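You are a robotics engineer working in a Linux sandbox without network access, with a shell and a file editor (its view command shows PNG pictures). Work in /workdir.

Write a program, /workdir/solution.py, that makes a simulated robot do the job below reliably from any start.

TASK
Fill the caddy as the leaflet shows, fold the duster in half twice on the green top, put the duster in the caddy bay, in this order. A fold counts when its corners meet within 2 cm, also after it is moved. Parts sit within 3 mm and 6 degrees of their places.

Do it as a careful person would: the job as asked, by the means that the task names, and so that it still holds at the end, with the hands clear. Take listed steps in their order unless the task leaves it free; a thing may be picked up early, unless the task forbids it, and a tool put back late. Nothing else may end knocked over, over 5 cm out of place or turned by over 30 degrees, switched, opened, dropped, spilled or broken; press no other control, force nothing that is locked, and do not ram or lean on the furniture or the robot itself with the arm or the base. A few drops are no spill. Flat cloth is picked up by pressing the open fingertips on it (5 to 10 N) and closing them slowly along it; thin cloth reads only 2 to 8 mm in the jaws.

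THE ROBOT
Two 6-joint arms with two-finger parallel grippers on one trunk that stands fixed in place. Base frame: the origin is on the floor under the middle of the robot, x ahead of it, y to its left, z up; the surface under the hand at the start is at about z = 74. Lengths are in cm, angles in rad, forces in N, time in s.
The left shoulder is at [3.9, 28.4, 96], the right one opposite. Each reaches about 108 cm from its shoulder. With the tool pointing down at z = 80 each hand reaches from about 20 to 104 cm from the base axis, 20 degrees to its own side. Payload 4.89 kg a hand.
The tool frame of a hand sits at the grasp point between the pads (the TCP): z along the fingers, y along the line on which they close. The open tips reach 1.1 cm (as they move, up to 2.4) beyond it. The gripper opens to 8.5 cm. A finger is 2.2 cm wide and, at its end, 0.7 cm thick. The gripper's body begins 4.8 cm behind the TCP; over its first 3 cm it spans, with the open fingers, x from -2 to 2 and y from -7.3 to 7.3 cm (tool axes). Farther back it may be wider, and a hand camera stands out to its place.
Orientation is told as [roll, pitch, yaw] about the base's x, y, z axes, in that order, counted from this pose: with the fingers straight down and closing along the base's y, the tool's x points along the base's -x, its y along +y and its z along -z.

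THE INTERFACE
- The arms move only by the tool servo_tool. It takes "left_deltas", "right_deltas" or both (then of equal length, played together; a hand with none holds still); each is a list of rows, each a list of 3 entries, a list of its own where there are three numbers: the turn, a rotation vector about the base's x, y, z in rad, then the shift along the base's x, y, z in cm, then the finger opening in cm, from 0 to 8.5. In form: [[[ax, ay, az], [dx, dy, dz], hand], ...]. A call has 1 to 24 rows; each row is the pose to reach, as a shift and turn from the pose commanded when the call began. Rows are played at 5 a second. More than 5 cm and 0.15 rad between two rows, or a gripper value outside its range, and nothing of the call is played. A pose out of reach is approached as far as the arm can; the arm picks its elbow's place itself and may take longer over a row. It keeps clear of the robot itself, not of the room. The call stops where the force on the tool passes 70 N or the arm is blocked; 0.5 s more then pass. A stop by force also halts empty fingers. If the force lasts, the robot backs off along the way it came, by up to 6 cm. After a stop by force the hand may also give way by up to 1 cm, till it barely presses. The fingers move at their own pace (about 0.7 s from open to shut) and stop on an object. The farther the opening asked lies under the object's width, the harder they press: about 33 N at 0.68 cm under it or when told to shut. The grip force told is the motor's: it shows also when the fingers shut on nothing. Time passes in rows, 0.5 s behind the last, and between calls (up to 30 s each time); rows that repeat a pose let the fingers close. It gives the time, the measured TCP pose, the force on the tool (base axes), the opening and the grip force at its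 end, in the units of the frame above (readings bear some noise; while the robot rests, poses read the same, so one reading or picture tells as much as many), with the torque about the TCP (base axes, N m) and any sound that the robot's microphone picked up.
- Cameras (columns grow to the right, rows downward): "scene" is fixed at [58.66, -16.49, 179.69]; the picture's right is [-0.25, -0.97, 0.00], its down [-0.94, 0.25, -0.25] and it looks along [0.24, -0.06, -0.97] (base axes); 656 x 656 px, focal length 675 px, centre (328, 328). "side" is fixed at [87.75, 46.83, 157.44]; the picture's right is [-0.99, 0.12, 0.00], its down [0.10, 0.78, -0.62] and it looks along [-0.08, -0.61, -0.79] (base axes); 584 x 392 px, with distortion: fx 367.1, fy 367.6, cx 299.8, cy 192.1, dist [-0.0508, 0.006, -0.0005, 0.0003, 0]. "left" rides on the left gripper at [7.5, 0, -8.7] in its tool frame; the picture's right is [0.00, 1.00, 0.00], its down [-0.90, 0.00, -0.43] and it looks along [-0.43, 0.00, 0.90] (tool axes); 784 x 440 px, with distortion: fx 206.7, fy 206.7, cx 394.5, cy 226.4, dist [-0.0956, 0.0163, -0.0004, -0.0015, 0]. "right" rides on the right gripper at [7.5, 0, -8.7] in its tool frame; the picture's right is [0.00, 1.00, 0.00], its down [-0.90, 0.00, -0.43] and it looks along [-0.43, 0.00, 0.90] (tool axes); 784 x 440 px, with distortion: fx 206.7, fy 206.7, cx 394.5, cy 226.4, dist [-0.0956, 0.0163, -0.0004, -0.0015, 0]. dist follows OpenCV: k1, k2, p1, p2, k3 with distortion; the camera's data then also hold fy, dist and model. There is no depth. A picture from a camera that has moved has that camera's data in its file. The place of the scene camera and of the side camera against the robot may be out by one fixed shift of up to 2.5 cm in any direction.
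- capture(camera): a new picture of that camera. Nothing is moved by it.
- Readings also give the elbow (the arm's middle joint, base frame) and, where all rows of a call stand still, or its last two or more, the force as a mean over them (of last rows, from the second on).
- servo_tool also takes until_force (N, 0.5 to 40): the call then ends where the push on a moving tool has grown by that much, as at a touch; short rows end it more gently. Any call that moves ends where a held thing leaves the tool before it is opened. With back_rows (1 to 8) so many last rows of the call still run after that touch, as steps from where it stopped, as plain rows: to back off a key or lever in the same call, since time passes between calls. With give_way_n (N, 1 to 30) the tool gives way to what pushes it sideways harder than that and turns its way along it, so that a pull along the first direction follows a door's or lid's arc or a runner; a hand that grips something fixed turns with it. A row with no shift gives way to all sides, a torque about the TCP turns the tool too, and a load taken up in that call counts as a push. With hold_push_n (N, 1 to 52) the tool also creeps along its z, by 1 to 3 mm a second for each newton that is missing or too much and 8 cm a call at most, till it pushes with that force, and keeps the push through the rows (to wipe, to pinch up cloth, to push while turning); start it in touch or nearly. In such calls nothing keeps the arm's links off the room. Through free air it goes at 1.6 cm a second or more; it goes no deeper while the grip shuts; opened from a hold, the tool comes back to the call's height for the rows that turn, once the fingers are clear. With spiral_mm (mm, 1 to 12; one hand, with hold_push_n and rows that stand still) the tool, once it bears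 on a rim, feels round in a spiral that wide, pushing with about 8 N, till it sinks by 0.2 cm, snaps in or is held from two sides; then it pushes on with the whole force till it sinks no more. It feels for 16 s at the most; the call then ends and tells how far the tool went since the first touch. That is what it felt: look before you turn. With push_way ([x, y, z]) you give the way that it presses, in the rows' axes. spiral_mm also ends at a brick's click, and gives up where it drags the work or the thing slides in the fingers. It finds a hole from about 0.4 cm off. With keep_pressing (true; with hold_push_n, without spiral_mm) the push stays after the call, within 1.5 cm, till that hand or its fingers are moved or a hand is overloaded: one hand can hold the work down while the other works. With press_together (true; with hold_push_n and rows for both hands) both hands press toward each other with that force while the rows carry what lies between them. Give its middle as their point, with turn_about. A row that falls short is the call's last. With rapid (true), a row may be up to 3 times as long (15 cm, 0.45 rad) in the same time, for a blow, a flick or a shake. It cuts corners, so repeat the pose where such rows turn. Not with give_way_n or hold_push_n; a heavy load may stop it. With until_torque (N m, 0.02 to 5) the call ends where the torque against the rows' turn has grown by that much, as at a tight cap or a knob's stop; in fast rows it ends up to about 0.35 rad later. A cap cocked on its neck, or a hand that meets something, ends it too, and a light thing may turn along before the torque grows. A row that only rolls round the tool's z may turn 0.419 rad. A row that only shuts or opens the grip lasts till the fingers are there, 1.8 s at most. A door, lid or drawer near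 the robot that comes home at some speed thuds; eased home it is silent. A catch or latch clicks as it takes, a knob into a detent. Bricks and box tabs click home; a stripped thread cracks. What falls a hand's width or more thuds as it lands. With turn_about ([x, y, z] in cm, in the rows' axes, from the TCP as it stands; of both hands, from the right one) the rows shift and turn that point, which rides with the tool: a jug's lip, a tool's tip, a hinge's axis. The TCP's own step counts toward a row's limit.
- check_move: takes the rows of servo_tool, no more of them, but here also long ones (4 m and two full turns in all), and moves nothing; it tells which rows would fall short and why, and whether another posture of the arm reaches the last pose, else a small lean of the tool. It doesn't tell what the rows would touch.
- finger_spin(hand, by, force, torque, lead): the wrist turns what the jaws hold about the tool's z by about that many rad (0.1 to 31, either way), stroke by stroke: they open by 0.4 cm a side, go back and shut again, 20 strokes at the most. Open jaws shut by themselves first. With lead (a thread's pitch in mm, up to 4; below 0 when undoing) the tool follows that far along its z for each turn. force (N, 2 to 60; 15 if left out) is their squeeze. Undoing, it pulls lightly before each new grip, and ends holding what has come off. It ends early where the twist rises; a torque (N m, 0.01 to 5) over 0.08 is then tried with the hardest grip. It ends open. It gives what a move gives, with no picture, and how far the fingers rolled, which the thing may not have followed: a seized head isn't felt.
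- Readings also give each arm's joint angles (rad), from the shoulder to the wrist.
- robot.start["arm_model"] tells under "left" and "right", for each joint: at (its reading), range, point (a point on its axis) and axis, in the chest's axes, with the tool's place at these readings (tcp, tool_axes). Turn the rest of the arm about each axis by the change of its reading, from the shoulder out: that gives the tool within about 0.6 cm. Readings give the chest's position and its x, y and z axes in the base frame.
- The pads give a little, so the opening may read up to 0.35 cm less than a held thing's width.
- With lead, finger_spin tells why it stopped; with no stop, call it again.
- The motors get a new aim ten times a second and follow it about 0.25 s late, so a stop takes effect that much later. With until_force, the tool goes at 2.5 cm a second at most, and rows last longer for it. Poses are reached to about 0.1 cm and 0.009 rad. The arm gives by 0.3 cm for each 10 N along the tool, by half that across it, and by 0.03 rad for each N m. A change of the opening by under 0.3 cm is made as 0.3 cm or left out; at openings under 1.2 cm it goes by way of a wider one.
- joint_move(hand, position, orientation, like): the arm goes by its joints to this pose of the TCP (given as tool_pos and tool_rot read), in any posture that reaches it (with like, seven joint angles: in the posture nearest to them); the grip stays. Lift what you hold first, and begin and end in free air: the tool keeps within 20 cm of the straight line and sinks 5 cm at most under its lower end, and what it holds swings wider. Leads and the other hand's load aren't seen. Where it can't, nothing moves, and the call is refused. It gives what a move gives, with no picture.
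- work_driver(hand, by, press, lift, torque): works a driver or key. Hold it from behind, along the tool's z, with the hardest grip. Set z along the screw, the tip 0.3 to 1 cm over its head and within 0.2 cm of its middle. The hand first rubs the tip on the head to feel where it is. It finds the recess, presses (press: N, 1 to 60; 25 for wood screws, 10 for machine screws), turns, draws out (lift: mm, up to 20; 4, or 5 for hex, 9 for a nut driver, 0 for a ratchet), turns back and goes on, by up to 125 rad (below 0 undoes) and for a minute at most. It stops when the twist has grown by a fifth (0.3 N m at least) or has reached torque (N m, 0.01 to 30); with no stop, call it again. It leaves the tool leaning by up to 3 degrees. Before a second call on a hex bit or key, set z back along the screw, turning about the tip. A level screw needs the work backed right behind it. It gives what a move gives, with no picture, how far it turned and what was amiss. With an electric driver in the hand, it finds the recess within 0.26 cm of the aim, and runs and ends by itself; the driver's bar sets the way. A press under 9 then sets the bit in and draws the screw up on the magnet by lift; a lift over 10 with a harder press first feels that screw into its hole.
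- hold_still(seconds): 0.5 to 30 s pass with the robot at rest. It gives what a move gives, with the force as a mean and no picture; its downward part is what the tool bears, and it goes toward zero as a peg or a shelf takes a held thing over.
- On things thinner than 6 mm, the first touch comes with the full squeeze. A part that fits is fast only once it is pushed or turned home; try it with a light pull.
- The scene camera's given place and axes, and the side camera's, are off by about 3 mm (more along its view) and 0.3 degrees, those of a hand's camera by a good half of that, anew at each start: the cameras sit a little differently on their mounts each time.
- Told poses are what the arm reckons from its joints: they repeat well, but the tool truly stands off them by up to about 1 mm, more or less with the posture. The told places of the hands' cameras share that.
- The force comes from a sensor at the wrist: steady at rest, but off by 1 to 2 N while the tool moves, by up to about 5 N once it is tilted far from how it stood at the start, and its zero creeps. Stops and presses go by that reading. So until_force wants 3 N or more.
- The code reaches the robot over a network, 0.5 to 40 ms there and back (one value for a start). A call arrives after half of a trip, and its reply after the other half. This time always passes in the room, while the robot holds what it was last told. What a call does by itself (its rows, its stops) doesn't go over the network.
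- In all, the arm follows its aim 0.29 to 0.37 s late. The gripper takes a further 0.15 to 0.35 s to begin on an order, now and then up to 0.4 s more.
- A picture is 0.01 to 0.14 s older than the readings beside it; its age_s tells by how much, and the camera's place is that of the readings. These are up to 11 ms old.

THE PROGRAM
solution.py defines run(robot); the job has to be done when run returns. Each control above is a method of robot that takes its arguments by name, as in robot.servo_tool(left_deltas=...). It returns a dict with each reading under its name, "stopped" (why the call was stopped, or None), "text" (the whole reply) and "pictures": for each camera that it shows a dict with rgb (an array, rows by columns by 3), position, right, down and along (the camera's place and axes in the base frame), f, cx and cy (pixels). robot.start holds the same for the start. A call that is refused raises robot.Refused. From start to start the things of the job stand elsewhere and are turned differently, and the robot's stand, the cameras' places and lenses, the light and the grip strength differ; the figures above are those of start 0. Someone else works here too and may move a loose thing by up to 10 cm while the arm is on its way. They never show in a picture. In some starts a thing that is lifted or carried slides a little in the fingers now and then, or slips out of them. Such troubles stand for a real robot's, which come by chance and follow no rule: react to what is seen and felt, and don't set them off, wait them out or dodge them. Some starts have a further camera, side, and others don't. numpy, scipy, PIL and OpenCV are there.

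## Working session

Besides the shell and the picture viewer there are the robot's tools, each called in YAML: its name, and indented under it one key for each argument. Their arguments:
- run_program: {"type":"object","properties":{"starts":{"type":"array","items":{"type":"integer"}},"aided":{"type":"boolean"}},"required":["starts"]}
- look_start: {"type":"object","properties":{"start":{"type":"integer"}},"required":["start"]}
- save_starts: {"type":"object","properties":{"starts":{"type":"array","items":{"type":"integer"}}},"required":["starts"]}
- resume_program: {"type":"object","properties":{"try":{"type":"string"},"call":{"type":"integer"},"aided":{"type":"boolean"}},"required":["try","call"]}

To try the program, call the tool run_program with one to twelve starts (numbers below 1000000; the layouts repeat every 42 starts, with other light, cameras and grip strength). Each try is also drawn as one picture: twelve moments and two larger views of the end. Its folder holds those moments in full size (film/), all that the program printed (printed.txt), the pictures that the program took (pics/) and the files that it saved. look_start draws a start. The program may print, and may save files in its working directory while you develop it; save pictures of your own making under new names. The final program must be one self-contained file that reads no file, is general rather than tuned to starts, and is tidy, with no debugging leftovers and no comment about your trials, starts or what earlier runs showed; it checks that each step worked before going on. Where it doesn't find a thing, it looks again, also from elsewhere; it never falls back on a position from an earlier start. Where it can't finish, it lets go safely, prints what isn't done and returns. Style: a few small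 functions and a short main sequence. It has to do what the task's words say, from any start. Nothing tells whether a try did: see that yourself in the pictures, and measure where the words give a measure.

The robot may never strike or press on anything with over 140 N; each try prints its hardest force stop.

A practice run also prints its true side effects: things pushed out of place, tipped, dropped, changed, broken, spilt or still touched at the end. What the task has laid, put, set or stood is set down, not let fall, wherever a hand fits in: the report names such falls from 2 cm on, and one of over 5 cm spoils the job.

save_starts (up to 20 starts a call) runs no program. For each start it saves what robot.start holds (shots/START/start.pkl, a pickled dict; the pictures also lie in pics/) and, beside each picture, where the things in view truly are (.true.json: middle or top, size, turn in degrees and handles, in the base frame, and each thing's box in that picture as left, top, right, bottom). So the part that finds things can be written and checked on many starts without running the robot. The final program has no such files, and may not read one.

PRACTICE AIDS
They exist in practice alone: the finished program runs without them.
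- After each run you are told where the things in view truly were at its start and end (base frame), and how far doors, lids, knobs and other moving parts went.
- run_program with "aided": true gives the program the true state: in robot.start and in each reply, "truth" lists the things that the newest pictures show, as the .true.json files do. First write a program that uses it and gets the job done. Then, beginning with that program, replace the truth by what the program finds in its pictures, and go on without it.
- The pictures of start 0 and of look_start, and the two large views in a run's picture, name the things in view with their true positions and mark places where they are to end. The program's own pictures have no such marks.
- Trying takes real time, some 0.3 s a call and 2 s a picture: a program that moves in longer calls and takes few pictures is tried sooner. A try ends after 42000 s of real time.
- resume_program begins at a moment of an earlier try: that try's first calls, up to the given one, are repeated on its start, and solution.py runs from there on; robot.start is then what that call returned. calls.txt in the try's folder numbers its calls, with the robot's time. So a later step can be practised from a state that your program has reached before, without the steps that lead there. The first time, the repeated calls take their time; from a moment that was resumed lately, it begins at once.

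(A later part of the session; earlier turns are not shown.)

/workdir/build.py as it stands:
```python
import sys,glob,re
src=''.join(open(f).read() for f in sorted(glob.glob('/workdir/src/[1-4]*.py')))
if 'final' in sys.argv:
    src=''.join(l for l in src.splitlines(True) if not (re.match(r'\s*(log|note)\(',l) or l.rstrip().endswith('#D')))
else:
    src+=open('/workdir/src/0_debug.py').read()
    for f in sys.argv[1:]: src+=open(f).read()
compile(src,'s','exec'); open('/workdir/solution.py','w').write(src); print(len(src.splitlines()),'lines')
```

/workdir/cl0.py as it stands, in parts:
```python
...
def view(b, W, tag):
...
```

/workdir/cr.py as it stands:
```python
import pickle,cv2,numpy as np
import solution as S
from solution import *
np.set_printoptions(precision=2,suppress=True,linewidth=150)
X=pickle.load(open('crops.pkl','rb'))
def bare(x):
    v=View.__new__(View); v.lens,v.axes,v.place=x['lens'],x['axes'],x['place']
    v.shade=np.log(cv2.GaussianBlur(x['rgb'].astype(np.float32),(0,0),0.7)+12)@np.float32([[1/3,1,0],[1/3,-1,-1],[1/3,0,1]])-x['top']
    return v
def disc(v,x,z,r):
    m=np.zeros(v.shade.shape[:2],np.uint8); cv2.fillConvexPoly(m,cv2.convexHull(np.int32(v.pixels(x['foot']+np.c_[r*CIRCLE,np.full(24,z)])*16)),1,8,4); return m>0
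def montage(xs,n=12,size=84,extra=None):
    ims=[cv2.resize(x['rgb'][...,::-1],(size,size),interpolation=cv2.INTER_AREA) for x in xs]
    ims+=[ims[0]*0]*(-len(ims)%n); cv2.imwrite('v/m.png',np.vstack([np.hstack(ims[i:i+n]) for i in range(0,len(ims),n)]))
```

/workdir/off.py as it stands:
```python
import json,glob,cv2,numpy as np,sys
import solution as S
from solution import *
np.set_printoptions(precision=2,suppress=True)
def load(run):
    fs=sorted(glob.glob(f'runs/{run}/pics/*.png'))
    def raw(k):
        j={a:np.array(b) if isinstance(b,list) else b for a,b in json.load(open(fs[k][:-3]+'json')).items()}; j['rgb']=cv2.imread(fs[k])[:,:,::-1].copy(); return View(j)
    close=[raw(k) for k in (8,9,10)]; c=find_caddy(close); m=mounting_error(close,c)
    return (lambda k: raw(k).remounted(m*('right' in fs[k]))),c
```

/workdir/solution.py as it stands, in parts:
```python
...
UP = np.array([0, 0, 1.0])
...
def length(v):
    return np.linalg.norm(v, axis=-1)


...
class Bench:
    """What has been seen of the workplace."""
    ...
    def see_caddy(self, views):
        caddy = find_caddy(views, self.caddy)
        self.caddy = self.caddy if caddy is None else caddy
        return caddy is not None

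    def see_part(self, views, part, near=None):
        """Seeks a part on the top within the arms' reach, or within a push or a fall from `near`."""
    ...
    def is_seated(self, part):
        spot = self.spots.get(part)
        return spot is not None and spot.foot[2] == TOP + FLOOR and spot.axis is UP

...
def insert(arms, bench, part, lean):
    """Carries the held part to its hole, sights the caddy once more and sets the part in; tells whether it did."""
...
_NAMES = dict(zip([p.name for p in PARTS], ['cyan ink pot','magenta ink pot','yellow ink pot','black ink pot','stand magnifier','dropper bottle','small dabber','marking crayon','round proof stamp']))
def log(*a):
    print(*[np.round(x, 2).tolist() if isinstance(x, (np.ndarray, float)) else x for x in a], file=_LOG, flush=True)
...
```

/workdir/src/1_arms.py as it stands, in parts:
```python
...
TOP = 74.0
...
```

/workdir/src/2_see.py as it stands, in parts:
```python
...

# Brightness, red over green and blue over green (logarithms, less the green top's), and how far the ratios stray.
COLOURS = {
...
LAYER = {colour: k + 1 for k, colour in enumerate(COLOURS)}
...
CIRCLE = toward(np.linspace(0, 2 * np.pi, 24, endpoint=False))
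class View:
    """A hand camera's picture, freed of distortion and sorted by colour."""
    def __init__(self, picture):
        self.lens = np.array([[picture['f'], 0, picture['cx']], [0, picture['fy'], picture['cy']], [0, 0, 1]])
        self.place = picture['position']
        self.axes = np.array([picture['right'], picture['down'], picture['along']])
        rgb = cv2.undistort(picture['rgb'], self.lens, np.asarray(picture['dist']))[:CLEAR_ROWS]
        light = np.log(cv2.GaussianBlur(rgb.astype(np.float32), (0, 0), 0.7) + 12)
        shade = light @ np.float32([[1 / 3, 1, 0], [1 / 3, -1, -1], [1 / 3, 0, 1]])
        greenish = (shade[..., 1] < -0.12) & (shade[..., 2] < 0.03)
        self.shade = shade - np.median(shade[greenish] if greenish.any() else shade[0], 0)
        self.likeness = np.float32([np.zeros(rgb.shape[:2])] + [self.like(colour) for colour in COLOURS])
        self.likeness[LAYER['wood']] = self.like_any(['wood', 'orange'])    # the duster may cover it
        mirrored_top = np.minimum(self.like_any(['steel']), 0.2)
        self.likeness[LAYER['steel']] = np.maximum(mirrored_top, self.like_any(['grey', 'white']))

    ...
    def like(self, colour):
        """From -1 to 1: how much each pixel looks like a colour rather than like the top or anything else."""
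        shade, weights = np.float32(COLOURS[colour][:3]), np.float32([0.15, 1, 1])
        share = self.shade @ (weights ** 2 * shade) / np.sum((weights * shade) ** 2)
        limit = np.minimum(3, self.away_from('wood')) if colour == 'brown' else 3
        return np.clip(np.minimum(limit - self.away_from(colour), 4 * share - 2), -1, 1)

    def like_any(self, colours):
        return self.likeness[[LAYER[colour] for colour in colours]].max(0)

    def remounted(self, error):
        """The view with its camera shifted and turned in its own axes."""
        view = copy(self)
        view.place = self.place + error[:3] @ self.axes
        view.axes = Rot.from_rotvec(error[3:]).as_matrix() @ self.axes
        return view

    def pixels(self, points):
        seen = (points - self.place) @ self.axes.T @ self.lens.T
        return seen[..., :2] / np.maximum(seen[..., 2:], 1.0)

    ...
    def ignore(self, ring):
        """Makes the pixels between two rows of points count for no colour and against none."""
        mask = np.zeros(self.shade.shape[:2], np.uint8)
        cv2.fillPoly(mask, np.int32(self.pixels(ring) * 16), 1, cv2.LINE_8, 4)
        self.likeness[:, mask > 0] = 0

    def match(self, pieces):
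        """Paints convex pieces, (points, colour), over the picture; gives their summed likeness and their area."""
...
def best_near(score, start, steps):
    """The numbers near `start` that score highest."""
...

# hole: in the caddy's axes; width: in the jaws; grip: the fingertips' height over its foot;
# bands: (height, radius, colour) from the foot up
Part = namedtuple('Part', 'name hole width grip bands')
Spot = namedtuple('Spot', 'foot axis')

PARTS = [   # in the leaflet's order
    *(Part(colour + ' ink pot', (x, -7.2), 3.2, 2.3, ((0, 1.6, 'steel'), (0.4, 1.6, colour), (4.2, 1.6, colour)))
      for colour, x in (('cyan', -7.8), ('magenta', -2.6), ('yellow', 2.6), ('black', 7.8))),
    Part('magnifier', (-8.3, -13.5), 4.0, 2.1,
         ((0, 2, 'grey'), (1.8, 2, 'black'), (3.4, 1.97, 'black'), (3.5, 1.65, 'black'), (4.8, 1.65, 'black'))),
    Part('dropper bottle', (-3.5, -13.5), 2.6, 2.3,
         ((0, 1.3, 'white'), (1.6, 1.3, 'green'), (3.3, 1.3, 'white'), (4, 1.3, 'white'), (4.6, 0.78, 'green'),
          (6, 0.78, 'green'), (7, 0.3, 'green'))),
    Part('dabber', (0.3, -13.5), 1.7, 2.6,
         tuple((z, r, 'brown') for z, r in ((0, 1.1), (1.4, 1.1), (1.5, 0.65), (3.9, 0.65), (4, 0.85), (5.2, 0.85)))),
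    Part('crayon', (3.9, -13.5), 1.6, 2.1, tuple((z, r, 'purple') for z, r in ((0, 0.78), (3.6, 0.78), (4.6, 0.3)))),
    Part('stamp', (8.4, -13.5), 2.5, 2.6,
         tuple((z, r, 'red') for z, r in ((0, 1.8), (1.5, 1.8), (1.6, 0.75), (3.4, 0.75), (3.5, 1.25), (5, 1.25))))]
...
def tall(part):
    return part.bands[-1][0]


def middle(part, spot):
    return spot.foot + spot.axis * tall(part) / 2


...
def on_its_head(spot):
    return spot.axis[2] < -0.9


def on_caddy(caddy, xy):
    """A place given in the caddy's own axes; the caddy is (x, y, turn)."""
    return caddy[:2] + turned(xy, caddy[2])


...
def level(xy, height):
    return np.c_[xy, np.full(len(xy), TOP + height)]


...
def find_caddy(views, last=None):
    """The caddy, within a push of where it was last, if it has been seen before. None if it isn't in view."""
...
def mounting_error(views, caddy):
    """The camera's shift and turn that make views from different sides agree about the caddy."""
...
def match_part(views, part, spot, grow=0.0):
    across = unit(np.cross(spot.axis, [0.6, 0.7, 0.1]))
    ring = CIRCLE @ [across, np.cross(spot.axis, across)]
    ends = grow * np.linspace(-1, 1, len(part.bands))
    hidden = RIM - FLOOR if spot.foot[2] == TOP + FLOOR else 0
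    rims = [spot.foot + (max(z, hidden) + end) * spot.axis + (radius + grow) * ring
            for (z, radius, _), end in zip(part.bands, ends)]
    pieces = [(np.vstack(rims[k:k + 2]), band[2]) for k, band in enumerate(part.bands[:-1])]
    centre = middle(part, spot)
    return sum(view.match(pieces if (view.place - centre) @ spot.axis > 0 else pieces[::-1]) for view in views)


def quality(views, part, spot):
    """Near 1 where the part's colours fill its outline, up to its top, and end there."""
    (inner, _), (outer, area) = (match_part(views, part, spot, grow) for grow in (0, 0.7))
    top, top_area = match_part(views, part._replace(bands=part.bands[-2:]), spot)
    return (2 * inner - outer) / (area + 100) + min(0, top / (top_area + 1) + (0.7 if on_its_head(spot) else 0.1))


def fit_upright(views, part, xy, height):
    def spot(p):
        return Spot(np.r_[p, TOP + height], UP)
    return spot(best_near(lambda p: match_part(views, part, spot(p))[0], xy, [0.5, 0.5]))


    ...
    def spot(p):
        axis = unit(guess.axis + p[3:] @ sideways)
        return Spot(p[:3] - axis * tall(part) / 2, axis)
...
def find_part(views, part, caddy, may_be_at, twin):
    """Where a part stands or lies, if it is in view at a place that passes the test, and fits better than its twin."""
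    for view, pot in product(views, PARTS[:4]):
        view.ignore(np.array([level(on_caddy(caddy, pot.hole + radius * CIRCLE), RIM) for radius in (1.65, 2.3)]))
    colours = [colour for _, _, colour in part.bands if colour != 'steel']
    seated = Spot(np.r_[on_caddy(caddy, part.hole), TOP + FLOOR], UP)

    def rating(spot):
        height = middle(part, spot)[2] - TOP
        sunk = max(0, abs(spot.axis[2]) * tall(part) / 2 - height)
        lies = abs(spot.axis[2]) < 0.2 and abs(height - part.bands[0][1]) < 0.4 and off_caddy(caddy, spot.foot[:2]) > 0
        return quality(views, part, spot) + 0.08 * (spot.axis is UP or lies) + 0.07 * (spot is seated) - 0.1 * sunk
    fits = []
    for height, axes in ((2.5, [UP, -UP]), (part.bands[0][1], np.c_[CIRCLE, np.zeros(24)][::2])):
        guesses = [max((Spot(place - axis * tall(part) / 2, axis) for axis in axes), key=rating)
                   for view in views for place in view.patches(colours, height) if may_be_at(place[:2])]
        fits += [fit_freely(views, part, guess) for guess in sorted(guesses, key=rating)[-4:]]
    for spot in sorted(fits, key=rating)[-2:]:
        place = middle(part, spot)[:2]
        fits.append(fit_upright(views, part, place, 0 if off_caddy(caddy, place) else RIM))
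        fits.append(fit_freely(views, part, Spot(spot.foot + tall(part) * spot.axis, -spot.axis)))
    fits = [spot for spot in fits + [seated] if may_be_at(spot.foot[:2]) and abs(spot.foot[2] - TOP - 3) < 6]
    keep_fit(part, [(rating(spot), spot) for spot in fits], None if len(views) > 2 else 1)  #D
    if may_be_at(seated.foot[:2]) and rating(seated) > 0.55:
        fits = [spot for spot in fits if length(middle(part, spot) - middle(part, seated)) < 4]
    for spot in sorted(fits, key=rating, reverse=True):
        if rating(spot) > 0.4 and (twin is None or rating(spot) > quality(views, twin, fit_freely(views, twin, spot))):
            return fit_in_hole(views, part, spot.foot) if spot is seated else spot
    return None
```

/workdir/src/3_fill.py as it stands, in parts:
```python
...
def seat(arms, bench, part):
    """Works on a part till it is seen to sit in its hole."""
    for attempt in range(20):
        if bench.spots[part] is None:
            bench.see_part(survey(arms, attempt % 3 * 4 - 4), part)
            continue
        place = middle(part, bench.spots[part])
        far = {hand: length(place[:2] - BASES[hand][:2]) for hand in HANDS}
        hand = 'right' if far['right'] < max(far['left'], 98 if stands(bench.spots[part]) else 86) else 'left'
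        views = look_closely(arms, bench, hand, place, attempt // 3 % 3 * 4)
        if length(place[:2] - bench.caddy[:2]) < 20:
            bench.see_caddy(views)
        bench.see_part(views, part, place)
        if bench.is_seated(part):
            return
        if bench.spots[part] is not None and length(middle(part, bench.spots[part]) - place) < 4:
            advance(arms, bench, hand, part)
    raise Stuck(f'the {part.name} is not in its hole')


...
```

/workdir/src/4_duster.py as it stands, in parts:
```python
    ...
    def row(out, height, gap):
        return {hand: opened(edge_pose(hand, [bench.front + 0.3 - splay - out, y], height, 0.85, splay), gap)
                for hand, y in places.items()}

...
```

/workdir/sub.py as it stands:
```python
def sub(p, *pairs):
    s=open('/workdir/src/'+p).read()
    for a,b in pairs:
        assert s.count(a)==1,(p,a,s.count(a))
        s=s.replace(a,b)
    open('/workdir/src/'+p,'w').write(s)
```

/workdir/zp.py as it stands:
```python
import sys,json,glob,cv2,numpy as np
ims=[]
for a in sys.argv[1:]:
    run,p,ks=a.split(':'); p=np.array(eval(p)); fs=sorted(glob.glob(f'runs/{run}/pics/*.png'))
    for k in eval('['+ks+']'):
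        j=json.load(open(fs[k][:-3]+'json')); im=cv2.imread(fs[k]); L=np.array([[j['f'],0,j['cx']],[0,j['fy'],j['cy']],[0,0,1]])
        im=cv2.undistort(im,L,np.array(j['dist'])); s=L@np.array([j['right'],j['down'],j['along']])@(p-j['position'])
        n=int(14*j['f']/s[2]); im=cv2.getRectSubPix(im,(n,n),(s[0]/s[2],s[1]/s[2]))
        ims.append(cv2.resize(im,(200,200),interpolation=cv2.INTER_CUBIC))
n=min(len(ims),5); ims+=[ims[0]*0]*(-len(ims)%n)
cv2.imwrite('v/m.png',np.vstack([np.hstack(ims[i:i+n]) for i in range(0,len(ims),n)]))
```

View /workdir/v/m.png

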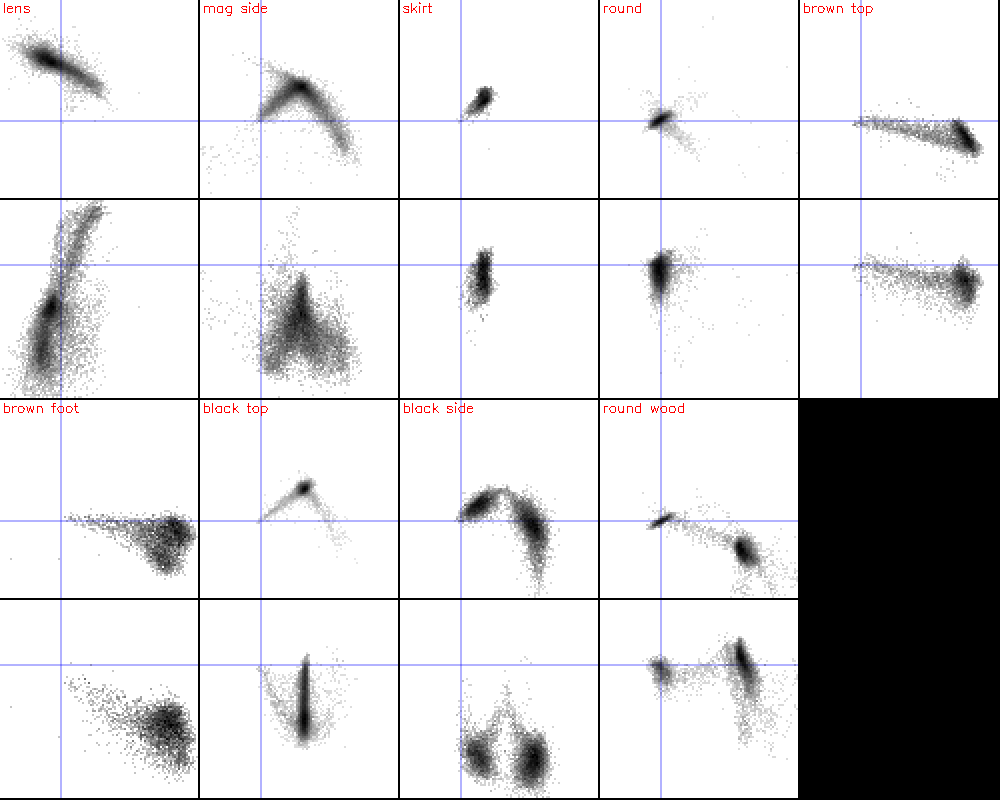

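```bash
cd /workdir && python build.py final >/dev/null && cp solution.py old/final_c.py && python - <<'E'
from sub import sub
s=open('src/2_see.py').read()
a=s.index('# Brightness, red over'); b=s.index('LAYER = ')
s=s[:a]+'''# The shades that each colour takes in plain light, in glare and in the light that the caddy throws back: brightness,
# red over green and blue over green (logarithms, less the green top's), and how far the two ratios stray.
COLOURS = {
    'cyan': [(-0.3, -1.0, 0.46, 0.25), (0.15, -0.42, 0.42, 0.08)],
    'magenta': [(-0.2, 1.25, 0.7, 0.17), (0.2, 0.92, 0.5, 0.08)],
    'yellow': [(-0.05, 0.34, -1.1, 0.2), (0.4, 0.26, -0.5, 0.08)],
    'red': [(-0.5, 1.2, 0.06, 0.14), (0.0, 0.98, 0.12, 0.07)],
    'black': [(-0.9, 0.15, 0.14, 0.08), (-0.3, 0.22, 0.15, 0.025), (-1.2, 0.35, -0.02, 0.06)],
    'lid': [(-0.7, 0.2, 0.14, 0.05), (-0.2, 0.21, 0.15, 0.04)],
    'lens': [(-1.3, -0.05, 0.29, 0.06), (-0.5, -0.03, 0.28, 0.06), (0.4, 0.1, 0.2, 0.04)],
    'grey': [(-0.1, 0.13, 0.12, 0.05)], 'white': [(0.2, 0.19, 0.09, 0.05)], 'steel': [(-0.6, 0.0, 0.0, 0.08)],
    'green': [(-0.7, -0.58, -0.3, 0.15)], 'brown': [(-0.8, 0.53, -0.11, 0.07)], 'purple': [(-0.7, 0.43, 0.7, 0.12)],
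    'orange': [(-0.3, 0.76, -0.34, 0.11)], 'wood': [(-0.1, 0.44, -0.16, 0.07)]}
'''+s[b:]
a=s.index("        self.likeness = np.float32("); b=s.index('    def like_any')
s=s[:a]+'''        self.likeness = np.zeros((len(LAYER) + 1, *rgb.shape[:2]), np.float32)
        self.sort_by_colour()

    def sort_by_colour(self):
        """From -1 to 1: how much each pixel looks like each colour rather than like the top or anything else."""
        for colour, shades in COLOURS.items():
            limit = np.minimum(3, self.away_from(*COLOURS['wood'])) if colour == 'brown' else 3
            votes = [np.minimum(limit - self.away_from(shade), 4 * self.share_of(shade) - 2) for shade in shades]
            self.likeness[LAYER[colour]] = np.clip(np.max(votes, 0), -1, 1)
        self.likeness[LAYER['wood']] = self.like_any(['wood', 'orange'])    # the duster may cover it
        mirrored_top = np.minimum(self.like_any(['steel']), 0.2)
        self.likeness[LAYER['steel']] = np.maximum(mirrored_top, self.like_any(['grey', 'white']))

    def away_from(self, shade):
        return length((self.shade - np.float32(shade[:3])) / np.float32([0.3, shade[3], shade[3]]))

    def share_of(self, shade):
        """A shade's share in each pixel, if the rest is the top's."""
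        weighted = np.float32([0.15 ** 2, 1, 1]) * np.float32(shade[:3])
        return self.shade @ weighted / (weighted @ np.float32(shade[:3]))

'''+s[b:]
a=s.index("# hole: in the caddy"); b=s.index("    Part('dropper")
s=s[:a]+'''# hole: in the caddy's axes; width: in the jaws; grip: the fingertips' height over its foot;
# bands: (height, radius, colour) from the foot up; face: (radius, colour) of a disc on its top
Part = namedtuple('Part', 'name hole width grip bands face', defaults=[None])
Spot = namedtuple('Spot', 'foot axis')


def ink_pot(colour, x, face=None):
    bands = (0, 1.6, 'steel'), (0.4, 1.6, colour), (4.2, 1.6, colour)
    return Part(colour + ' ink pot', (x, -7.2), 3.2, 2.3, bands, face)


PARTS = [   # in the leaflet's order
    ink_pot('cyan', -7.8), ink_pot('magenta', -2.6), ink_pot('yellow', 2.6), ink_pot('black', 7.8, (1.3, 'lid')),
    Part('magnifier', (-8.3, -13.5), 4.0, 2.1,
         ((0, 2, 'grey'), (1.8, 2, 'black'), (3.4, 1.97, 'black'), (3.5, 1.65, 'black'), (4.8, 1.65, 'black')),
         (1.1, 'lens')),
'''+s[b:]
open('src/2_see.py','w').write(s)
sub('2_see.py',('''    centre = middle(part, spot)
    return sum(view.match(''','''    if part.face:
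        pieces.append((spot.foot + tall(part) * spot.axis + part.face[0] * ring, part.face[1]))
    centre = middle(part, spot)
    return sum(view.match('''),
('''    colours = [colour for _, _, colour in part.bands if colour != 'steel']
''','''    colours = [piece[-1] for piece in (*part.bands, part.face) if piece and piece[-1] != 'steel']
'''))
E
python build.py; cat > t38.py <<'E'
from cr import *
import sys; sys.path.insert(0,'old'); import final_c as O
def old(x):
    v=O.View.__new__(O.View); v.__dict__=bare(x).__dict__
    v.likeness=np.float32([np.zeros(v.shade.shape[:2])]+[v.like(c) for c in O.COLOURS])
    v.likeness[O.LAYER['steel']]=np.maximum(np.minimum(v.like_any(['steel']),.2),v.like_any(['grey','white'])); return v
def new(x):
    v=bare(x); v.likeness=np.zeros((len(LAYER)+1,*v.shade.shape[:2]),np.float32); v.sort_by_colour(); return v
def rate(M,v,x,i):
    p=M.PARTS[i]; best=None
    for d in np.r_[[[0,0]],CIRCLE[::4]*.15,CIRCLE[2::4]*.3]:
        s=M.Spot(x['foot']+[*d,0],UP); m=M.match_part([v],p,s)
        if best is None or m[0]>best[0][0]: best=m,s
    return M.quality([v,v],p,best[1]),best[0][0]/best[0][1]
if __name__=='__main__':
    import os
    R=[]; RO=pickle.load(open('ro.pkl','rb')) if os.path.exists('ro.pkl') else None
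    def both(M,f,x):
        v=f(x); return [*rate(M,v,x,x['i']),rate(M,v,x,7-x['i'])[0] if x['i'] in (3,4) else -9]
    if RO is None: RO=np.array([both(O,old,x) for x in X]); pickle.dump(RO,open('ro.pkl','wb'))
    R=np.array([both(S,new,x) for x in X]); pickle.dump(R,open('rn.pkl','wb'))
    I=np.array([x['i'] for x in X]); seat=np.array([x['foot'][2]>74.1 for x in X]); near=np.array([length((x['place']-x['foot'])[:2])<(16 if x['place'][2]<100 else 26) for x in X])
    for i,p in enumerate(PARTS):
        for st in (0,1):
            m=(I==i)&(seat==st)&near
            print(p.name[:7],'seat' if st else 'free',m.sum(),*[np.percentile(r[m,0],[1,5,50]) for r in (RO,R)],'fill',np.percentile(R[m,1],[5,50]),*([np.percentile(r[m,0]-r[m,2],[1,5,50]) for r in (RO,R)] if i in (3,4) and not st else []))
E
time python t38.py
```

```text
1250 lines
cyan in free 206 [-0.16  0.34  0.77] [0.65 0.76 0.83] fill [0.62 0.76]
cyan in seat 760 [-0.    0.44  0.73] [0.61 0.66 0.75] fill [0.61 0.82]
magenta free 208 [0.47 0.63 0.8 ] [0.7  0.74 0.83] fill [0.57 0.72]
magenta seat 886 [0.5  0.62 0.74] [0.64 0.69 0.75] fill [0.8  0.95]
yellow  free 267 [-0.19  0.44  0.76] [0.72 0.77 0.84] fill [0.69 0.82]
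yellow  seat 807 [0.32 0.44 0.64] [0.47 0.53 0.62] fill [0.59 0.88]
black i free 258 [0.52 0.62 0.78] [0.66 0.69 0.8 ] fill [0.48 0.69] [0.1  0.15 0.22] [0.41 0.45 0.65]
black i seat 587 [0.39 0.46 0.63] [0.61 0.65 0.72] fill [0.83 0.96]
magnifi free 270 [0.48 0.55 0.66] [0.72 0.76 0.85] fill [0.58 0.73] [0.02 0.07 0.22] [0.23 0.28 0.51]
magnifi seat 576 [0.39 0.46 0.54] [0.65 0.72 0.8 ] fill [0.69 0.8 ]
dropper free 252 [0.36 0.59 1.  ] [0.36 0.59 1.  ] fill [0.   0.37]
dropper seat 662 [0.71 0.84 0.95] [0.71 0.84 0.95] fill [0.15 0.31]
dabber free 258 [-0.13 -0.    0.55] [-0.13 -0.    0.55] fill [-0.29  0.1 ]
dabber seat 748 [0.41 0.56 0.73] [0.41 0.56 0.73] fill [0.1  0.37]
crayon free 242 [0.52 0.58 0.78] [0.52 0.58 0.78] fill [0.04 0.45]
crayon seat 683 [0.68 0.77 0.82] [0.68 0.77 0.82] fill [0.37 0.53]
stamp free 238 [0.63 0.66 0.76] [0.65 0.67 0.78] fill [0.45 0.6 ]
stamp seat 539 [0.73 0.76 0.85] [0.76 0.79 0.87] fill [0.61 0.77]
real	3m57.374s
user	3m57.245s
sys	0m0.264s
```

```bash
cd /workdir && cat > t39.py <<'E'
from t38 import *
R=pickle.load(open('rn.pkl','rb'))
I=np.array([x['i'] for x in X]); seat=np.array([x['foot'][2]>74.1 for x in X]); near=np.array([length((x['place']-x['foot'])[:2])<(16 if x['place'][2]<100 else 26) for x in X])
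xs=[]
for i,st,step in eval(sys.argv[1]):
    ks=np.flatnonzero((I==i)&(seat==st)&near); ks=ks[np.argsort(R[ks,0])][:12*step:step]
    print(PARTS[i].name,st,R[ks,0],[int(X[k]['place'][2]) for k in ks])
    xs+=[X[k] for k in ks]
    for k in ks:
        v=new(X[k]); l=v.like_any([b[2] for b in PARTS[i].bands]); xs.append(dict(rgb=np.repeat(np.uint8(127+127*l)[...,None],3,2)))
montage(xs)
E
python t39.py "[(6,0,3),(6,1,1),(5,0,1)]"
```

```text
dabber 0 [-0.2  -0.12 -0.11 -0.09 -0.01  0.01  0.02  0.05  0.06  0.08  0.08  0.11] [113, 113, 113, 113, 113, 112, 113, 113, 113, 117, 116, 113]
dabber 1 [0.19 0.29 0.3  0.3  0.32 0.33 0.35 0.41 0.41 0.42 0.43 0.43] [97, 96, 96, 116, 97, 97, 97, 96, 117, 117, 97, 117]
dropper bottle 0 [0.27 0.32 0.32 0.4  0.4  0.44 0.45 0.49 0.5  0.51 0.52 0.56] [113, 113, 116, 112, 113, 113, 113, 112, 113, 113, 113, 112]
```

View /workdir/v/m.png

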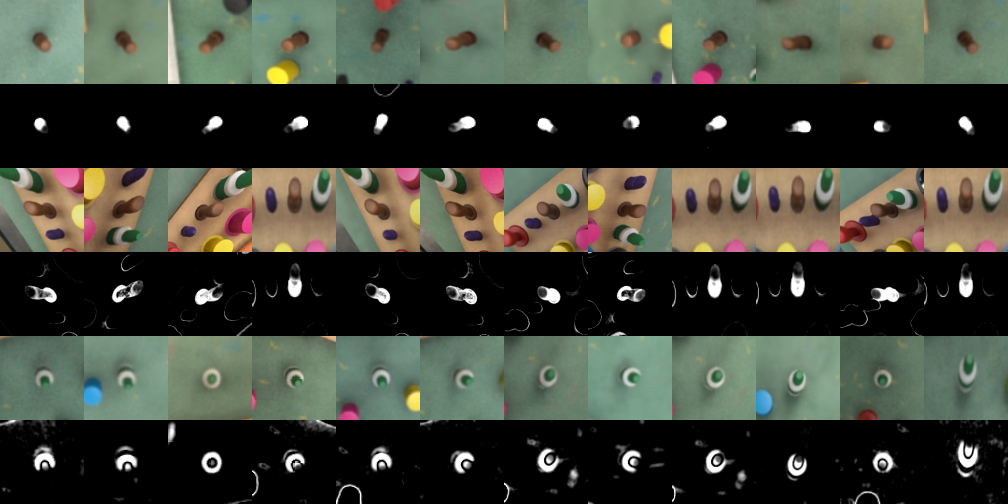

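```bash
cd /workdir && python - <<'E'
from sub import sub
sub('2_see.py',('''    'green': [(-0.7, -0.58, -0.3, 0.15)], 'brown': [(-0.8, 0.53, -0.11, 0.07)], 'purple': [(-0.7, 0.43, 0.7, 0.12)],
''','''    'green': [(-0.7, -0.58, -0.3, 0.15)], 'purple': [(-0.7, 0.43, 0.7, 0.12)],
'''),
("    'black': [(-0.9,","    'brown': [(-0.8, 0.53, -0.11, 0.07), (-0.25, 0.5, -0.05, 0.07)],\n    'black': [(-0.9,"))
E
python build.py; cat > t40.py <<'E'
# replays surveys and close looks with the current finder; writes rows to reg_<tag>.pkl
import json,glob,pickle,sys,cv2,re,numpy as np,importlib
sys.path.insert(0,'old'); S=importlib.import_module(sys.argv[1]); globals().update({k:v for k,v in vars(S).items() if not k.startswith('__')})
NAMES=[S._NAMES[p.name] for p in PARTS]
def pic(f):
    j={a:np.array(b) if isinstance(b,list) else b for a,b in json.load(open(f[:-3]+'json')).items()}; j['rgb']=cv2.imread(f)[:,:,::-1].copy(); return j
LAY={}
for s in range(200,280):
    for c in ('scene','left','right'): LAY.setdefault(s%42,{}).update({t['name']:t for t in json.load(open(f'shots/{s}/pics/000_{c}.true.json'))['things']})
runs={}
for d in sorted(glob.glob('runs/*')):
    if d[5:8] in ('044','048','054','061','062','063','064','065') and len(glob.glob(d+'/pics/*.png'))>70: runs[int(d.split('start')[1]),len(glob.glob(d+'/k*.pkl'))>0]=d
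rows=[]
def rec(d,k,kind,b,i,t):
    p=PARTS[i]; sp=b.spots[p]; rated=S._T['rated']; r=next((r for r,s in rated if sp is not None and s.foot is sp.foot),0)
    wrong=max([r for r,s in rated if length(middle(p,s)-t['centre'])>3],default=-1)
    rows.append(dict(run=d[5:],k=k,kind=kind,i=i,r=r,wrong=wrong,err=None if sp is None else middle(p,sp)-t['centre'],tilt=t['tilt'],z=t['centre'][2]-tall(p)/2,got=None if sp is None else np.degrees(np.arccos(sp.axis[2])),seated=b.is_seated(p)))
for (s,aided),d in list(runs.items())[int(sys.argv[2])::2]:
    if not aided and (s,True) in runs: continue
    fs=sorted(glob.glob(d+'/pics/*.png')); zs=[json.load(open(f[:-3]+'json'))['position'][2] for f in fs[:32]]
    k0=min((k for k in range(8,25) if abs(zs[k+3]-99)<.4 and 'left' in fs[k+4]),default=None)
    if k0 is None: continue
    close=[View(pic(fs[k])) for k in range(k0,k0+3)]; b=Bench(); b.caddy=find_caddy(close); m=mounting_error(close,b.caddy)
    V=lambda k: View(pic(fs[k])).remounted(m*('right' in fs[k]))
    T=LAY[s%42]; b.front=T['green top']['top'][0]-36; b.duster=np.array(T['duster']['centre'][:2]); sv=[V(k) for k in range(4,8)]
    for i,p in enumerate(PARTS): b.see_part(sv,p); rec(d,4,'far',b,i,T[NAMES[i]])
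    if aided:
        for k,n in re.findall(r'fit!? (\d+) ([a-z ]+) near',open(d+'/log.txt').read()):
            k=int(k); i=[p.name for p in PARTS].index(n); T={}
            for kk in (k-1,k): T.update({t['name']:t for t in pickle.load(open(d+'/k%03d.pkl'%kk,'rb'))['truth']})
            if NAMES[i] not in T: continue
            t=T[NAMES[i]]; vs=[V(k+2),V(k+3)]
            if 'caddy' in T and length(b.caddy[:2]-T['caddy']['centre'][:2])>1: b.caddy=np.r_[T['caddy']['centre'][:2],np.radians(T['caddy']['yaw'])]
            if length(t['centre'][:2]-b.caddy[:2])<20: b.see_caddy(vs)
            b.see_part(vs,PARTS[i],np.array(t['centre'])); rec(d,k,'near',b,i,t)
pickle.dump(rows,open(f'reg_{sys.argv[1]}_{sys.argv[2]}.pkl','wb'))
E
cat > t41.py <<'E'
import pickle,sys,numpy as np
np.set_printoptions(precision=2,suppress=True)
N='cy ma ye bl mag drop dab cray st'.split()
for tag in sys.argv[1:]:
    R=sum([pickle.load(open(f'reg_{tag}_{j}.pkl','rb')) for j in (0,1)],[]); print('==',tag,len(R))
    cls=lambda r:'far' if r['kind']=='far' else 'fallen' if r['tilt']>3 else 'seat' if abs(r['z']-74.8)<.15 else 'free'
    for c in ('far','free','seat'):
        print(c,*['%s %.2f/%.2f/%.2f'%(N[i],min(r['r'] for r in q),max(r['wrong'] for r in q),np.percentile([np.hypot(*r['err'][:2]) for r in q if r['err'] is not None],95)) for i in range(9) for q in [[r for r in R if r['i']==i and cls(r)==c]]],sep=' | ')
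    for r in R:
        c=cls(r)
        if r['err'] is None or np.linalg.norm(r['err'])>dict(far=1.5,fallen=1).get(c,.6) or (c!='far' and abs(r['got']-r['tilt'])>(25 if c=='fallen' else 1)) or r['seated']!=(c=='seat'):
            print('  ',r['run'].replace('_start',':'),r['k'],c,N[r['i']],'r %.2f'%r['r'],r['err'],r['tilt'],r['got'] and round(r['got']),r['seated'])
E
cp solution.py old/dbg_new.py; mkdir -p /tmp/b && cp -r src /tmp/b/src_new && cp build.py /tmp/b/ && cat build.py | head -20
(OMP_NUM_THREADS=1 python t40.py dbg_new 0 > a.txt 2>&1 &) ; time OMP_NUM_THREADS=1 python t40.py dbg_new 1 > b.txt 2>&1; while pgrep -f "t40.py dbg_new 0$" >/dev/null; do sleep 3; done; cat a.txt b.txt; python t41.py dbg_new
```

```text
1251 lines
import sys,glob,re
src=''.join(open(f).read() for f in sorted(glob.glob('/workdir/src/[1-4]*.py')))
if 'final' in sys.argv:
    src=''.join(l for l in src.splitlines(True) if not (re.match(r'\s*(log|note)\(',l) or l.rstrip().endswith('#D')))
else:
    src+=open('/workdir/src/0_debug.py').read()
    for f in sys.argv[1:]: src+=open(f).read()
compile(src,'s','exec'); open('/workdir/solution.py','w').write(src); print(len(src.splitlines()),'lines')
Still running in the background as job /tmp/bash_jobs.1000/d2a8b4a522bb (pid 11489).
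```

```bash
tail -n +10 /tmp/bash_jobs.1000/d2a8b4a522bb/stdout | cut -c1-260 | head -60
```

```text
== dbg_new 1375
far | cy 0.47/0.54/0.35 | ma 0.78/0.41/0.41 | ye 0.82/0.60/0.28 | bl 0.77/0.71/0.38 | mag 0.84/0.62/0.31 | drop 0.59/0.67/0.42 | dab 0.58/0.68/0.55 | cray 0.67/0.41/0.48 | st 0.76/0.72/0.44
free | cy 0.88/-0.49/0.29 | ma 0.85/-0.28/0.20 | ye 0.91/-1.00/0.19 | bl 0.75/0.69/0.33 | mag 0.91/0.61/0.27 | drop 0.00/0.83/0.29 | dab 0.42/0.72/0.28 | cray 0.00/-0.04/0.40 | st 0.00/0.64/0.19
seat | cy 0.63/-1.00/0.23 | ma 0.44/-1.00/0.23 | ye 0.00/-1.00/0.17 | bl 0.00/0.39/0.19 | mag 0.00/0.50/0.18 | drop 0.00/0.35/0.29 | dab 0.00/0.44/0.19 | cray 0.00/0.40/0.19 | st 0.00/0.37/0.25
   054:12 4 far dab r 0.77 [-0.51 -0.19  1.55] 0 7 False
   061:23 36 free drop r 0.00 None 0 None False
   061:23 41 free dab r 0.42 [-2.25 -8.54  2.2 ] 0 0.0 False
   061:23 46 free cray r 0.00 None 0 None False
   061:23 49 seat cray r 0.62 [ 0.19 -0.05 -0.85] 0 173 False
   061:23 51 free st r 0.00 None 0 None False
   061:23 54 seat st r 0.00 None 0 None False
   061:23 124 seat cy r 0.63 [ 0.27  0.36 -0.04] 0 11 False
   061:23 126 seat ma r 0.44 [ 0.27  0.52 -0.04] 0 12 False
   061:23 128 seat ye r 0.00 None 0 None False
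   061:23 130 seat bl r 0.00 None 0 None False
   061:23 132 seat mag r 0.00 None 0 None False
   061:23 134 seat drop r 0.00 None 0 None False
   061:23 136 seat dab r 0.00 None 0 None False
   061:23 138 seat cray r 0.00 None 0 None False
   061:23 140 seat st r 0.00 None 0 None False
   062:45 4 far dab r 0.58 [-28.72 -63.09   0.39] 0 19 False
   054:22 33 fallen mag r 0.72 [-0.21 -0.44  2.91] 90 166 False
   062:47 4 far dab r 0.60 [-16.51 -35.07   0.8 ] 0 0.0 True
   062:65 48 fallen bl r 0.82 [ 0.37 -0.22  0.  ] 180 0.0 False
   062:65 52 fallen bl r 0.87 [ 1.3  -0.06  0.4 ] 90 97 False
   063:35 4 far cray r 0.75 [-0.6  -0.3   1.36] 0 13 False
   064:37 70 fallen drop r 0.00 None 90 None False
   064:37 85 seat drop r 1.02 [ 0.54 -0.17 -0.03] 0 8 False
```

```bash
cd /workdir && sed -i "s#fs=sorted(glob.glob(d+'/pics/\*.png'))#fs=sorted(glob.glob(d+'/pics/*.png'),key=lambda f:(int(f.split('/')[-1].split('_')[0]),f))#" t40.py && sed -i "s#fs=sorted(glob.glob(f'runs/{run}/pics/\*.png'))#fs=sorted(glob.glob(f'runs/{run}/pics/*.png'),key=lambda f:(int(f.split('/')[-1].split('_')[0]),f))#" off.py zp.py && grep -E "fit!? (46|48|50|52) " runs/062_start65/log.txt | cut -c1-150; grep -E "fit!? (33) " runs/054_start22/log.txt | cut -c1-150; grep -E "fit!? (70|85) " runs/064_start37/log.txt | cut -c1-150; cat > t42.py <<'E'
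# seated hypothesis on empty holes
import json,glob,pickle,sys,cv2,re,numpy as np
sys.path.insert(0,'old'); import solution as S, final_c as O
np.set_printoptions(precision=2,suppress=True)
R=[]
for d in sorted(glob.glob('runs/06[124]*')+glob.glob('runs/054*')):
    L=open(d+'/log.txt').read(); K=lambda k:pickle.load(open(d+'/k%03d.pkl'%k,'rb'))
    for k,n in re.findall(r'fit (\d+) ([a-z ]+) near \S+ \[\S+ \S+ 74.8\]',L.split('FILLED')[0]):
        k=int(k); i=[p.name for p in S.PARTS].index(n); ds=K(k-1),K(k); t=[t for t in ds[1]['truth'] if t['name']=='caddy'][0]
        if i==8: continue
        c=np.r_[t['centre'][:2],np.radians(t['yaw'])]; row=[]
        for M in (O,S):
            vs=[M.View(x['pic']) for x in ds]
            for v in vs:
                for pot in M.PARTS[:4]: v.ignore(np.array([M.level(M.on_caddy(c,pot.hole+r*M.CIRCLE),M.RIM) for r in (1.65,2.3)]))
            p=M.PARTS[i+1]; row.append(.15+M.quality(vs,p,M.Spot(np.r_[M.on_caddy(c,p.hole),M.TOP+M.FLOOR],M.UP)))
        R.append([i+1,*row])
R=np.array(R)
for i in range(1,9): print(S.PARTS[i].name,*np.percentile(R[R[:,0]==i,1:],[50,90,100],axis=0).T)
E
python t42.py
```

```text
  fit! 46 black ink pot near 0.81 [66.46, -3.35, 75.25] [0.7, -0.72, -0.02] err [0.33, 0.25, -0.39] 90
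  fit! 48 black ink pot near 0.81 [70.27, -5.64, 78.36] [0.06, 0.03, -1.0] err [0.59, -0.07, 0.16] 180
  fit! 50 black ink pot near 0.88 [67.0, -6.87, 75.3] [0.93, 0.32, 0.16] err [0.76, 0.0, 0.05] 90
  fit! 52 black ink pot near 0.72 [80.92, -3.08, 76.54] [-0.97, 0.04, -0.25] err [1.79, 0.01, 0.41] 90
  fit! 33 magnifier near -0.82 [88.11, -26.74, 74.8] True err [16.11, -21.14, 1.2] 90
  fit! 70 dropper bottle near 0 None None err None 90
  fit 85 dropper bottle near 1.04 [59.19, -53.78, 74.8] True err [0.09, -0.08, 0.0] 0
magenta ink pot [-0.45 -0.33 -0.31] [-0.43 -0.31 -0.27]
yellow ink pot [-0.38 -0.25 -0.21] [-0.33 -0.22 -0.16]
black ink pot [-0.47 -0.39 -0.32] [-0.2  -0.14 -0.09]
magnifier [0.15 0.74 1.04] [0.15 0.74 1.04]
dropper bottle [-0.63 -0.62 -0.6 ] [-0.63 -0.62 -0.6 ]
dabber [-0.06  0.1   0.71] [0.08 0.22 0.71]
crayon [-0.4  -0.39 -0.39] [-0.4  -0.39 -0.39]
stamp [-0.72 -0.71 -0.71] [-0.72 -0.71 -0.71]
```

```bash
cd /workdir && python - <<'E'
from sub import sub
sub('2_see.py',('''    return (2 * inner - outer) / (area + 100) + min(0, top / (top_area + 1) + (0.7 if on_its_head(spot) else 0.1))
''','''    top_seen = (top - 10) / (top_area + 10) + (0.7 if on_its_head(spot) else 0.1)
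    return (2 * inner - outer) / (area + 100) + min(0, top_seen)
'''))
sub('3_fill.py',('attempt // 3 % 3 * 4)','(0, 3, -3)[attempt // 3 % 3])'))
E
python build.py; python zp.py 062_start65:70,-5.6,76:50,51 054_start22:72,-5.6,76:35,36; python - <<'E'
from off import *
import solution as S,pickle
for run,ks,i,near in (('062_start65',(50,51),3,(70,-5.6)),('054_start22',(35,36),4,(72,-5.6))):
    V,c=load(run); vs=[V(k) for k in ks]
    s=find_part(vs,PARTS[i],c,lambda p:length(p-near)<13,None)
    print('   ',[(float(round(r,2)),*np.r_[middle(PARTS[i],sp),sp.axis].round(1).tolist()) for r,sp in sorted(S._T['rated'],key=lambda p:-p[0])[:6]])
    if i==3:
        for v in vs:
            u=v.pixels(np.array([69.8,-5.6,78.2])+np.c_[CIRCLE[::6],np.zeros(4)]*.9).round().astype(int); print(v.shade[u[:,1],u[:,0]].round(2).ravel())
n=0
for f in sorted(glob.glob('runs/0[3-6]*/log.txt')):
    for l in open(f):
        if 'near' in l and l.split()[-1].isdigit() and int(l.split()[-1])>150: print(f[5:17],l[:40].strip())
E
```

```text
1252 lines
    [(0.82, 70.2, -5.7, 76.1, 0.0, 0.0, 1.0), (0.82, 70.2, -5.7, 76.1, 0.0, 0.0, 1.0), (0.81, 70.2, -5.7, 76.3, 0.1, -0.0, -1.0), (0.81, 70.2, -5.8, 76.3, 0.1, -0.0, -1.0), (0.74, 70.2, -5.7, 76.1, -0.1, -0.0, 1.0), (0.74, 70.2, -5.6, 76.1, -0.1, -0.0, 1.0)]
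[0.18 0.2  0.16 0.19 0.2  0.17 0.21 0.2  0.17 0.24 0.2  0.16]
[0.39 0.19 0.18 0.45 0.18 0.18 0.48 0.19 0.17 0.47 0.19 0.17]
    [(0.72, 71.8, -6.0, 78.9, 0.2, 0.1, -1.0), (0.72, 71.9, -6.1, 79.0, 0.2, 0.1, -1.0), (0.66, 71.9, -7.5, 79.7, 0.4, 0.6, -0.7), (-0.22, 69.9, -6.8, 77.8, -0.3, 0.5, 0.8), (-0.24, 70.6, -5.5, 77.5, -0.6, 0.1, 0.8), (-0.27, 71.5, -5.9, 79.3, -0.1, 0.1, 1.0)]
042_start19/ fit! 32 cyan ink pot near -0.32 [59.33
045_start19/ fit! 11 cyan ink pot near 0.88 [59.44,
062_start65/ fit! 48 black ink pot near 0.81 [70.27
```

View /workdir/v/m.png

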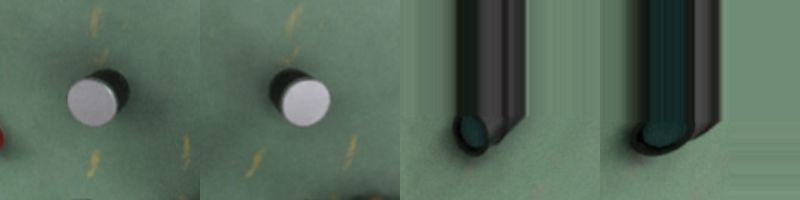

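```bash
cd /workdir && python - <<'E'
from sub import sub
sub('2_see.py',("    'lid': [(-0.7, 0.2, 0.14, 0.05), (-0.2, 0.21, 0.15, 0.04)],\n",""),
("(-0.3, 0.22, 0.15, 0.025)","(-0.65, 0.22, 0.15, 0.025)"),
("'purple': [(-0.7, 0.43, 0.7, 0.12)],\n","'purple': [(-0.7, 0.43, 0.7, 0.12)], 'lid': [(-0.65, 0.21, 0.15, 0.05)],\n"))
E
python build.py; cat > t43.py <<'E'
from t38 import *
for i in (3,4,6,7):
  R=[]
  for x in X:
    if x['i']!=i or x['place'][2]>100 or length((x['place']-x['foot'])[:2])>16: continue
    v=new(x); p=PARTS[i]
    up=fit_upright([v],p,x['foot'][:2],x['foot'][2]-TOP) if x['foot'][2]<74.1 else Spot(x['foot'],UP)
    dn=best_near(lambda q:match_part([v],p,Spot(np.r_[q,x['foot'][2]+tall(p)],-UP))[0],x['foot'][:2],[.3,.3])
    R.append([x['foot'][2]>74.1,quality([v,v],p,up)+.08+.07*(x['foot'][2]>74.1),quality([v,v],p,Spot(np.r_[dn,x['foot'][2]+tall(p)],-UP)),np.median(v.shade[disc(v,x,tall(p),.8)][:,0])])
  R=np.array(R)
  for st in (0,1):
    r=R[R[:,0]==st]; d=r[:,1]-r[:,2]; print(p.name,st,len(r),np.percentile(d,[0,1,5,50]),r[np.argsort(d)[:4],3])
from off import load
V,c=load('062_start65'); s=find_part([V(50),V(51)],PARTS[3],c,lambda p:length(p-(70,-5.6))<13,None)
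print('   ',[(float(round(r,2)),*np.r_[sp.axis].round(1).tolist()) for r,sp in sorted(S._T['rated'],key=lambda p:-p[0])[:4]])
E
python t43.py
```

```text
1251 lines
black ink pot 0 132 [0.07 0.07 0.12 0.31] [-0.37 -0.1  -0.04 -0.52]
black ink pot 1 576 [-0.2  -0.16 -0.09  0.08] [-0.44 -0.32 -0.41 -0.15]
magnifier 0 137 [0.4  0.4  0.47 0.6 ] [-0.37 -0.48 -0.32 -0.72]
magnifier 1 571 [0.1  0.3  0.38 0.57] [-0.55 -0.47 -0.91 -0.65]
dabber 0 140 [0.12 0.12 0.13 0.15] [-0.38 -0.37 -0.33 -0.32]
dabber 1 740 [-0.09 -0.    0.07  0.2 ] [-0.2  -0.26 -0.2  -0.3 ]
crayon 0 132 [0.09 0.1  0.1  0.11] [-0.46 -0.54 -0.25 -0.59]
crayon 1 675 [-0.04  0.01  0.09  0.23] [-0.45 -0.59 -0.44 -0.54]
    [(0.81, 0.1, 0.0, -1.0), (0.81, 0.1, 0.0, -1.0), (0.78, 0.1, 0.1, -1.0), (0.63, 0.0, 0.3, -0.9)]
```

```bash
cd /workdir && python - <<'E'
from sub import sub
sub('2_see.py',("        return quality(views, part, spot) + 0.08 * (spot.axis is UP or lies) + 0.07 * (spot is seated) - 0.1 * sunk\n",
"        likely = 0.08 * (spot.axis is UP or lies) + 0.07 * (spot is seated) - 0.15 * on_its_head(spot) - 0.1 * sunk\n        return quality(views, part, spot) + likely\n"))
s=open('t40.py').read()
s=s.replace("wrong=wrong,","wrong=wrong,alt=max([r for r,s in rated if s.axis is not UP],default=-1),")
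open('t40.py','w').write(s)
s=open('t41.py').read()
s=s.replace("'%s %.2f/%.2f/%.2f'%(N[i],min(r['r'] for r in q),max(r['wrong'] for r in q),","'%s %.2f/%.2f/%.2f/%.2f'%(N[i],min(r['r'] for r in q),max(r['wrong'] for r in q),np.percentile([r['r']-r['alt'] for r in q],2),")
open('t41.py','w').write(s)
E
python build.py; cat > reg.sh <<'E'
cp solution.py old/dbg_new.py
OMP_NUM_THREADS=1 python t40.py dbg_new 0 > a.txt 2>&1 &
OMP_NUM_THREADS=1 python t40.py dbg_new 1 > b.txt 2>&1; wait; cat a.txt b.txt > reg.txt; python t41.py dbg_new >> reg.txt
E
(bash reg.sh >/dev/null 2>&1 &); sleep 570
```

```text
1252 lines
```

```bash
cd /workdir; while pgrep -f "bash reg.sh$" >/dev/null; do sleep 3; done; cut -c1-300 reg.txt
```

```text
== dbg_new 1375
far | cy 0.48/0.55/0.02/0.35 | ma 0.78/0.41/0.00/0.41 | ye 0.82/0.56/0.02/0.28 | bl 0.77/0.71/0.01/0.39 | mag 0.84/0.56/0.02/0.30 | drop 0.56/0.35/0.00/0.42 | dab 0.60/0.68/0.00/0.53 | cray 0.67/0.41/0.00/0.54 | st 0.76/0.72/0.00/0.44
free | cy 0.88/-0.49/0.04/0.29 | ma 0.85/-0.29/0.06/0.20 | ye 0.91/-1.00/0.05/0.19 | bl 0.89/0.57/0.07/0.30 | mag 0.91/0.16/0.05/0.17 | drop 0.00/0.83/-0.11/0.49 | dab 0.81/0.50/0.06/0.18 | cray 0.88/-0.06/0.04/0.39 | st 0.89/0.39/0.06/0.19
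seat | cy 0.68/-1.00/0.08/0.19 | ma 0.71/-1.00/0.10/0.20 | ye 0.66/-1.00/0.08/0.17 | bl 0.74/0.32/0.11/0.23 | mag 0.87/0.24/0.11/0.19 | drop 0.00/0.33/0.13/0.23 | dab 0.85/0.35/0.12/0.19 | cray 0.95/0.37/0.18/0.19 | st 0.96/0.37/0.13/0.31
   054:12 4 far dab r 0.77 [-0.51 -0.19  1.55] 0 7 False
   054:22 33 fallen mag r 0.66 [-0.07 -1.93  3.67] 90 134 False
   062:47 4 far dab r 0.60 [-16.51 -35.07   0.8 ] 0 0.0 True
   062:65 52 fallen bl r 0.75 [ 1.51 -0.1   0.46] 90 103 False
   063:35 4 far cray r 0.75 [-0.6  -0.3   1.36] 0 13 False
   064:37 59 free drop r 0.44 [0.51 0.08 0.4 ] 0 154 False
   064:37 64 free drop r 0.00 None 0 None False
   064:37 66 free drop r 0.57 [-0.63 -0.14 -1.43] 0 33 False
   064:37 70 fallen drop r 0.00 None 90 None False
   064:37 82 free drop r 0.00 None 0 None False
   064:37 85 seat drop r 0.00 None 0 None False
```

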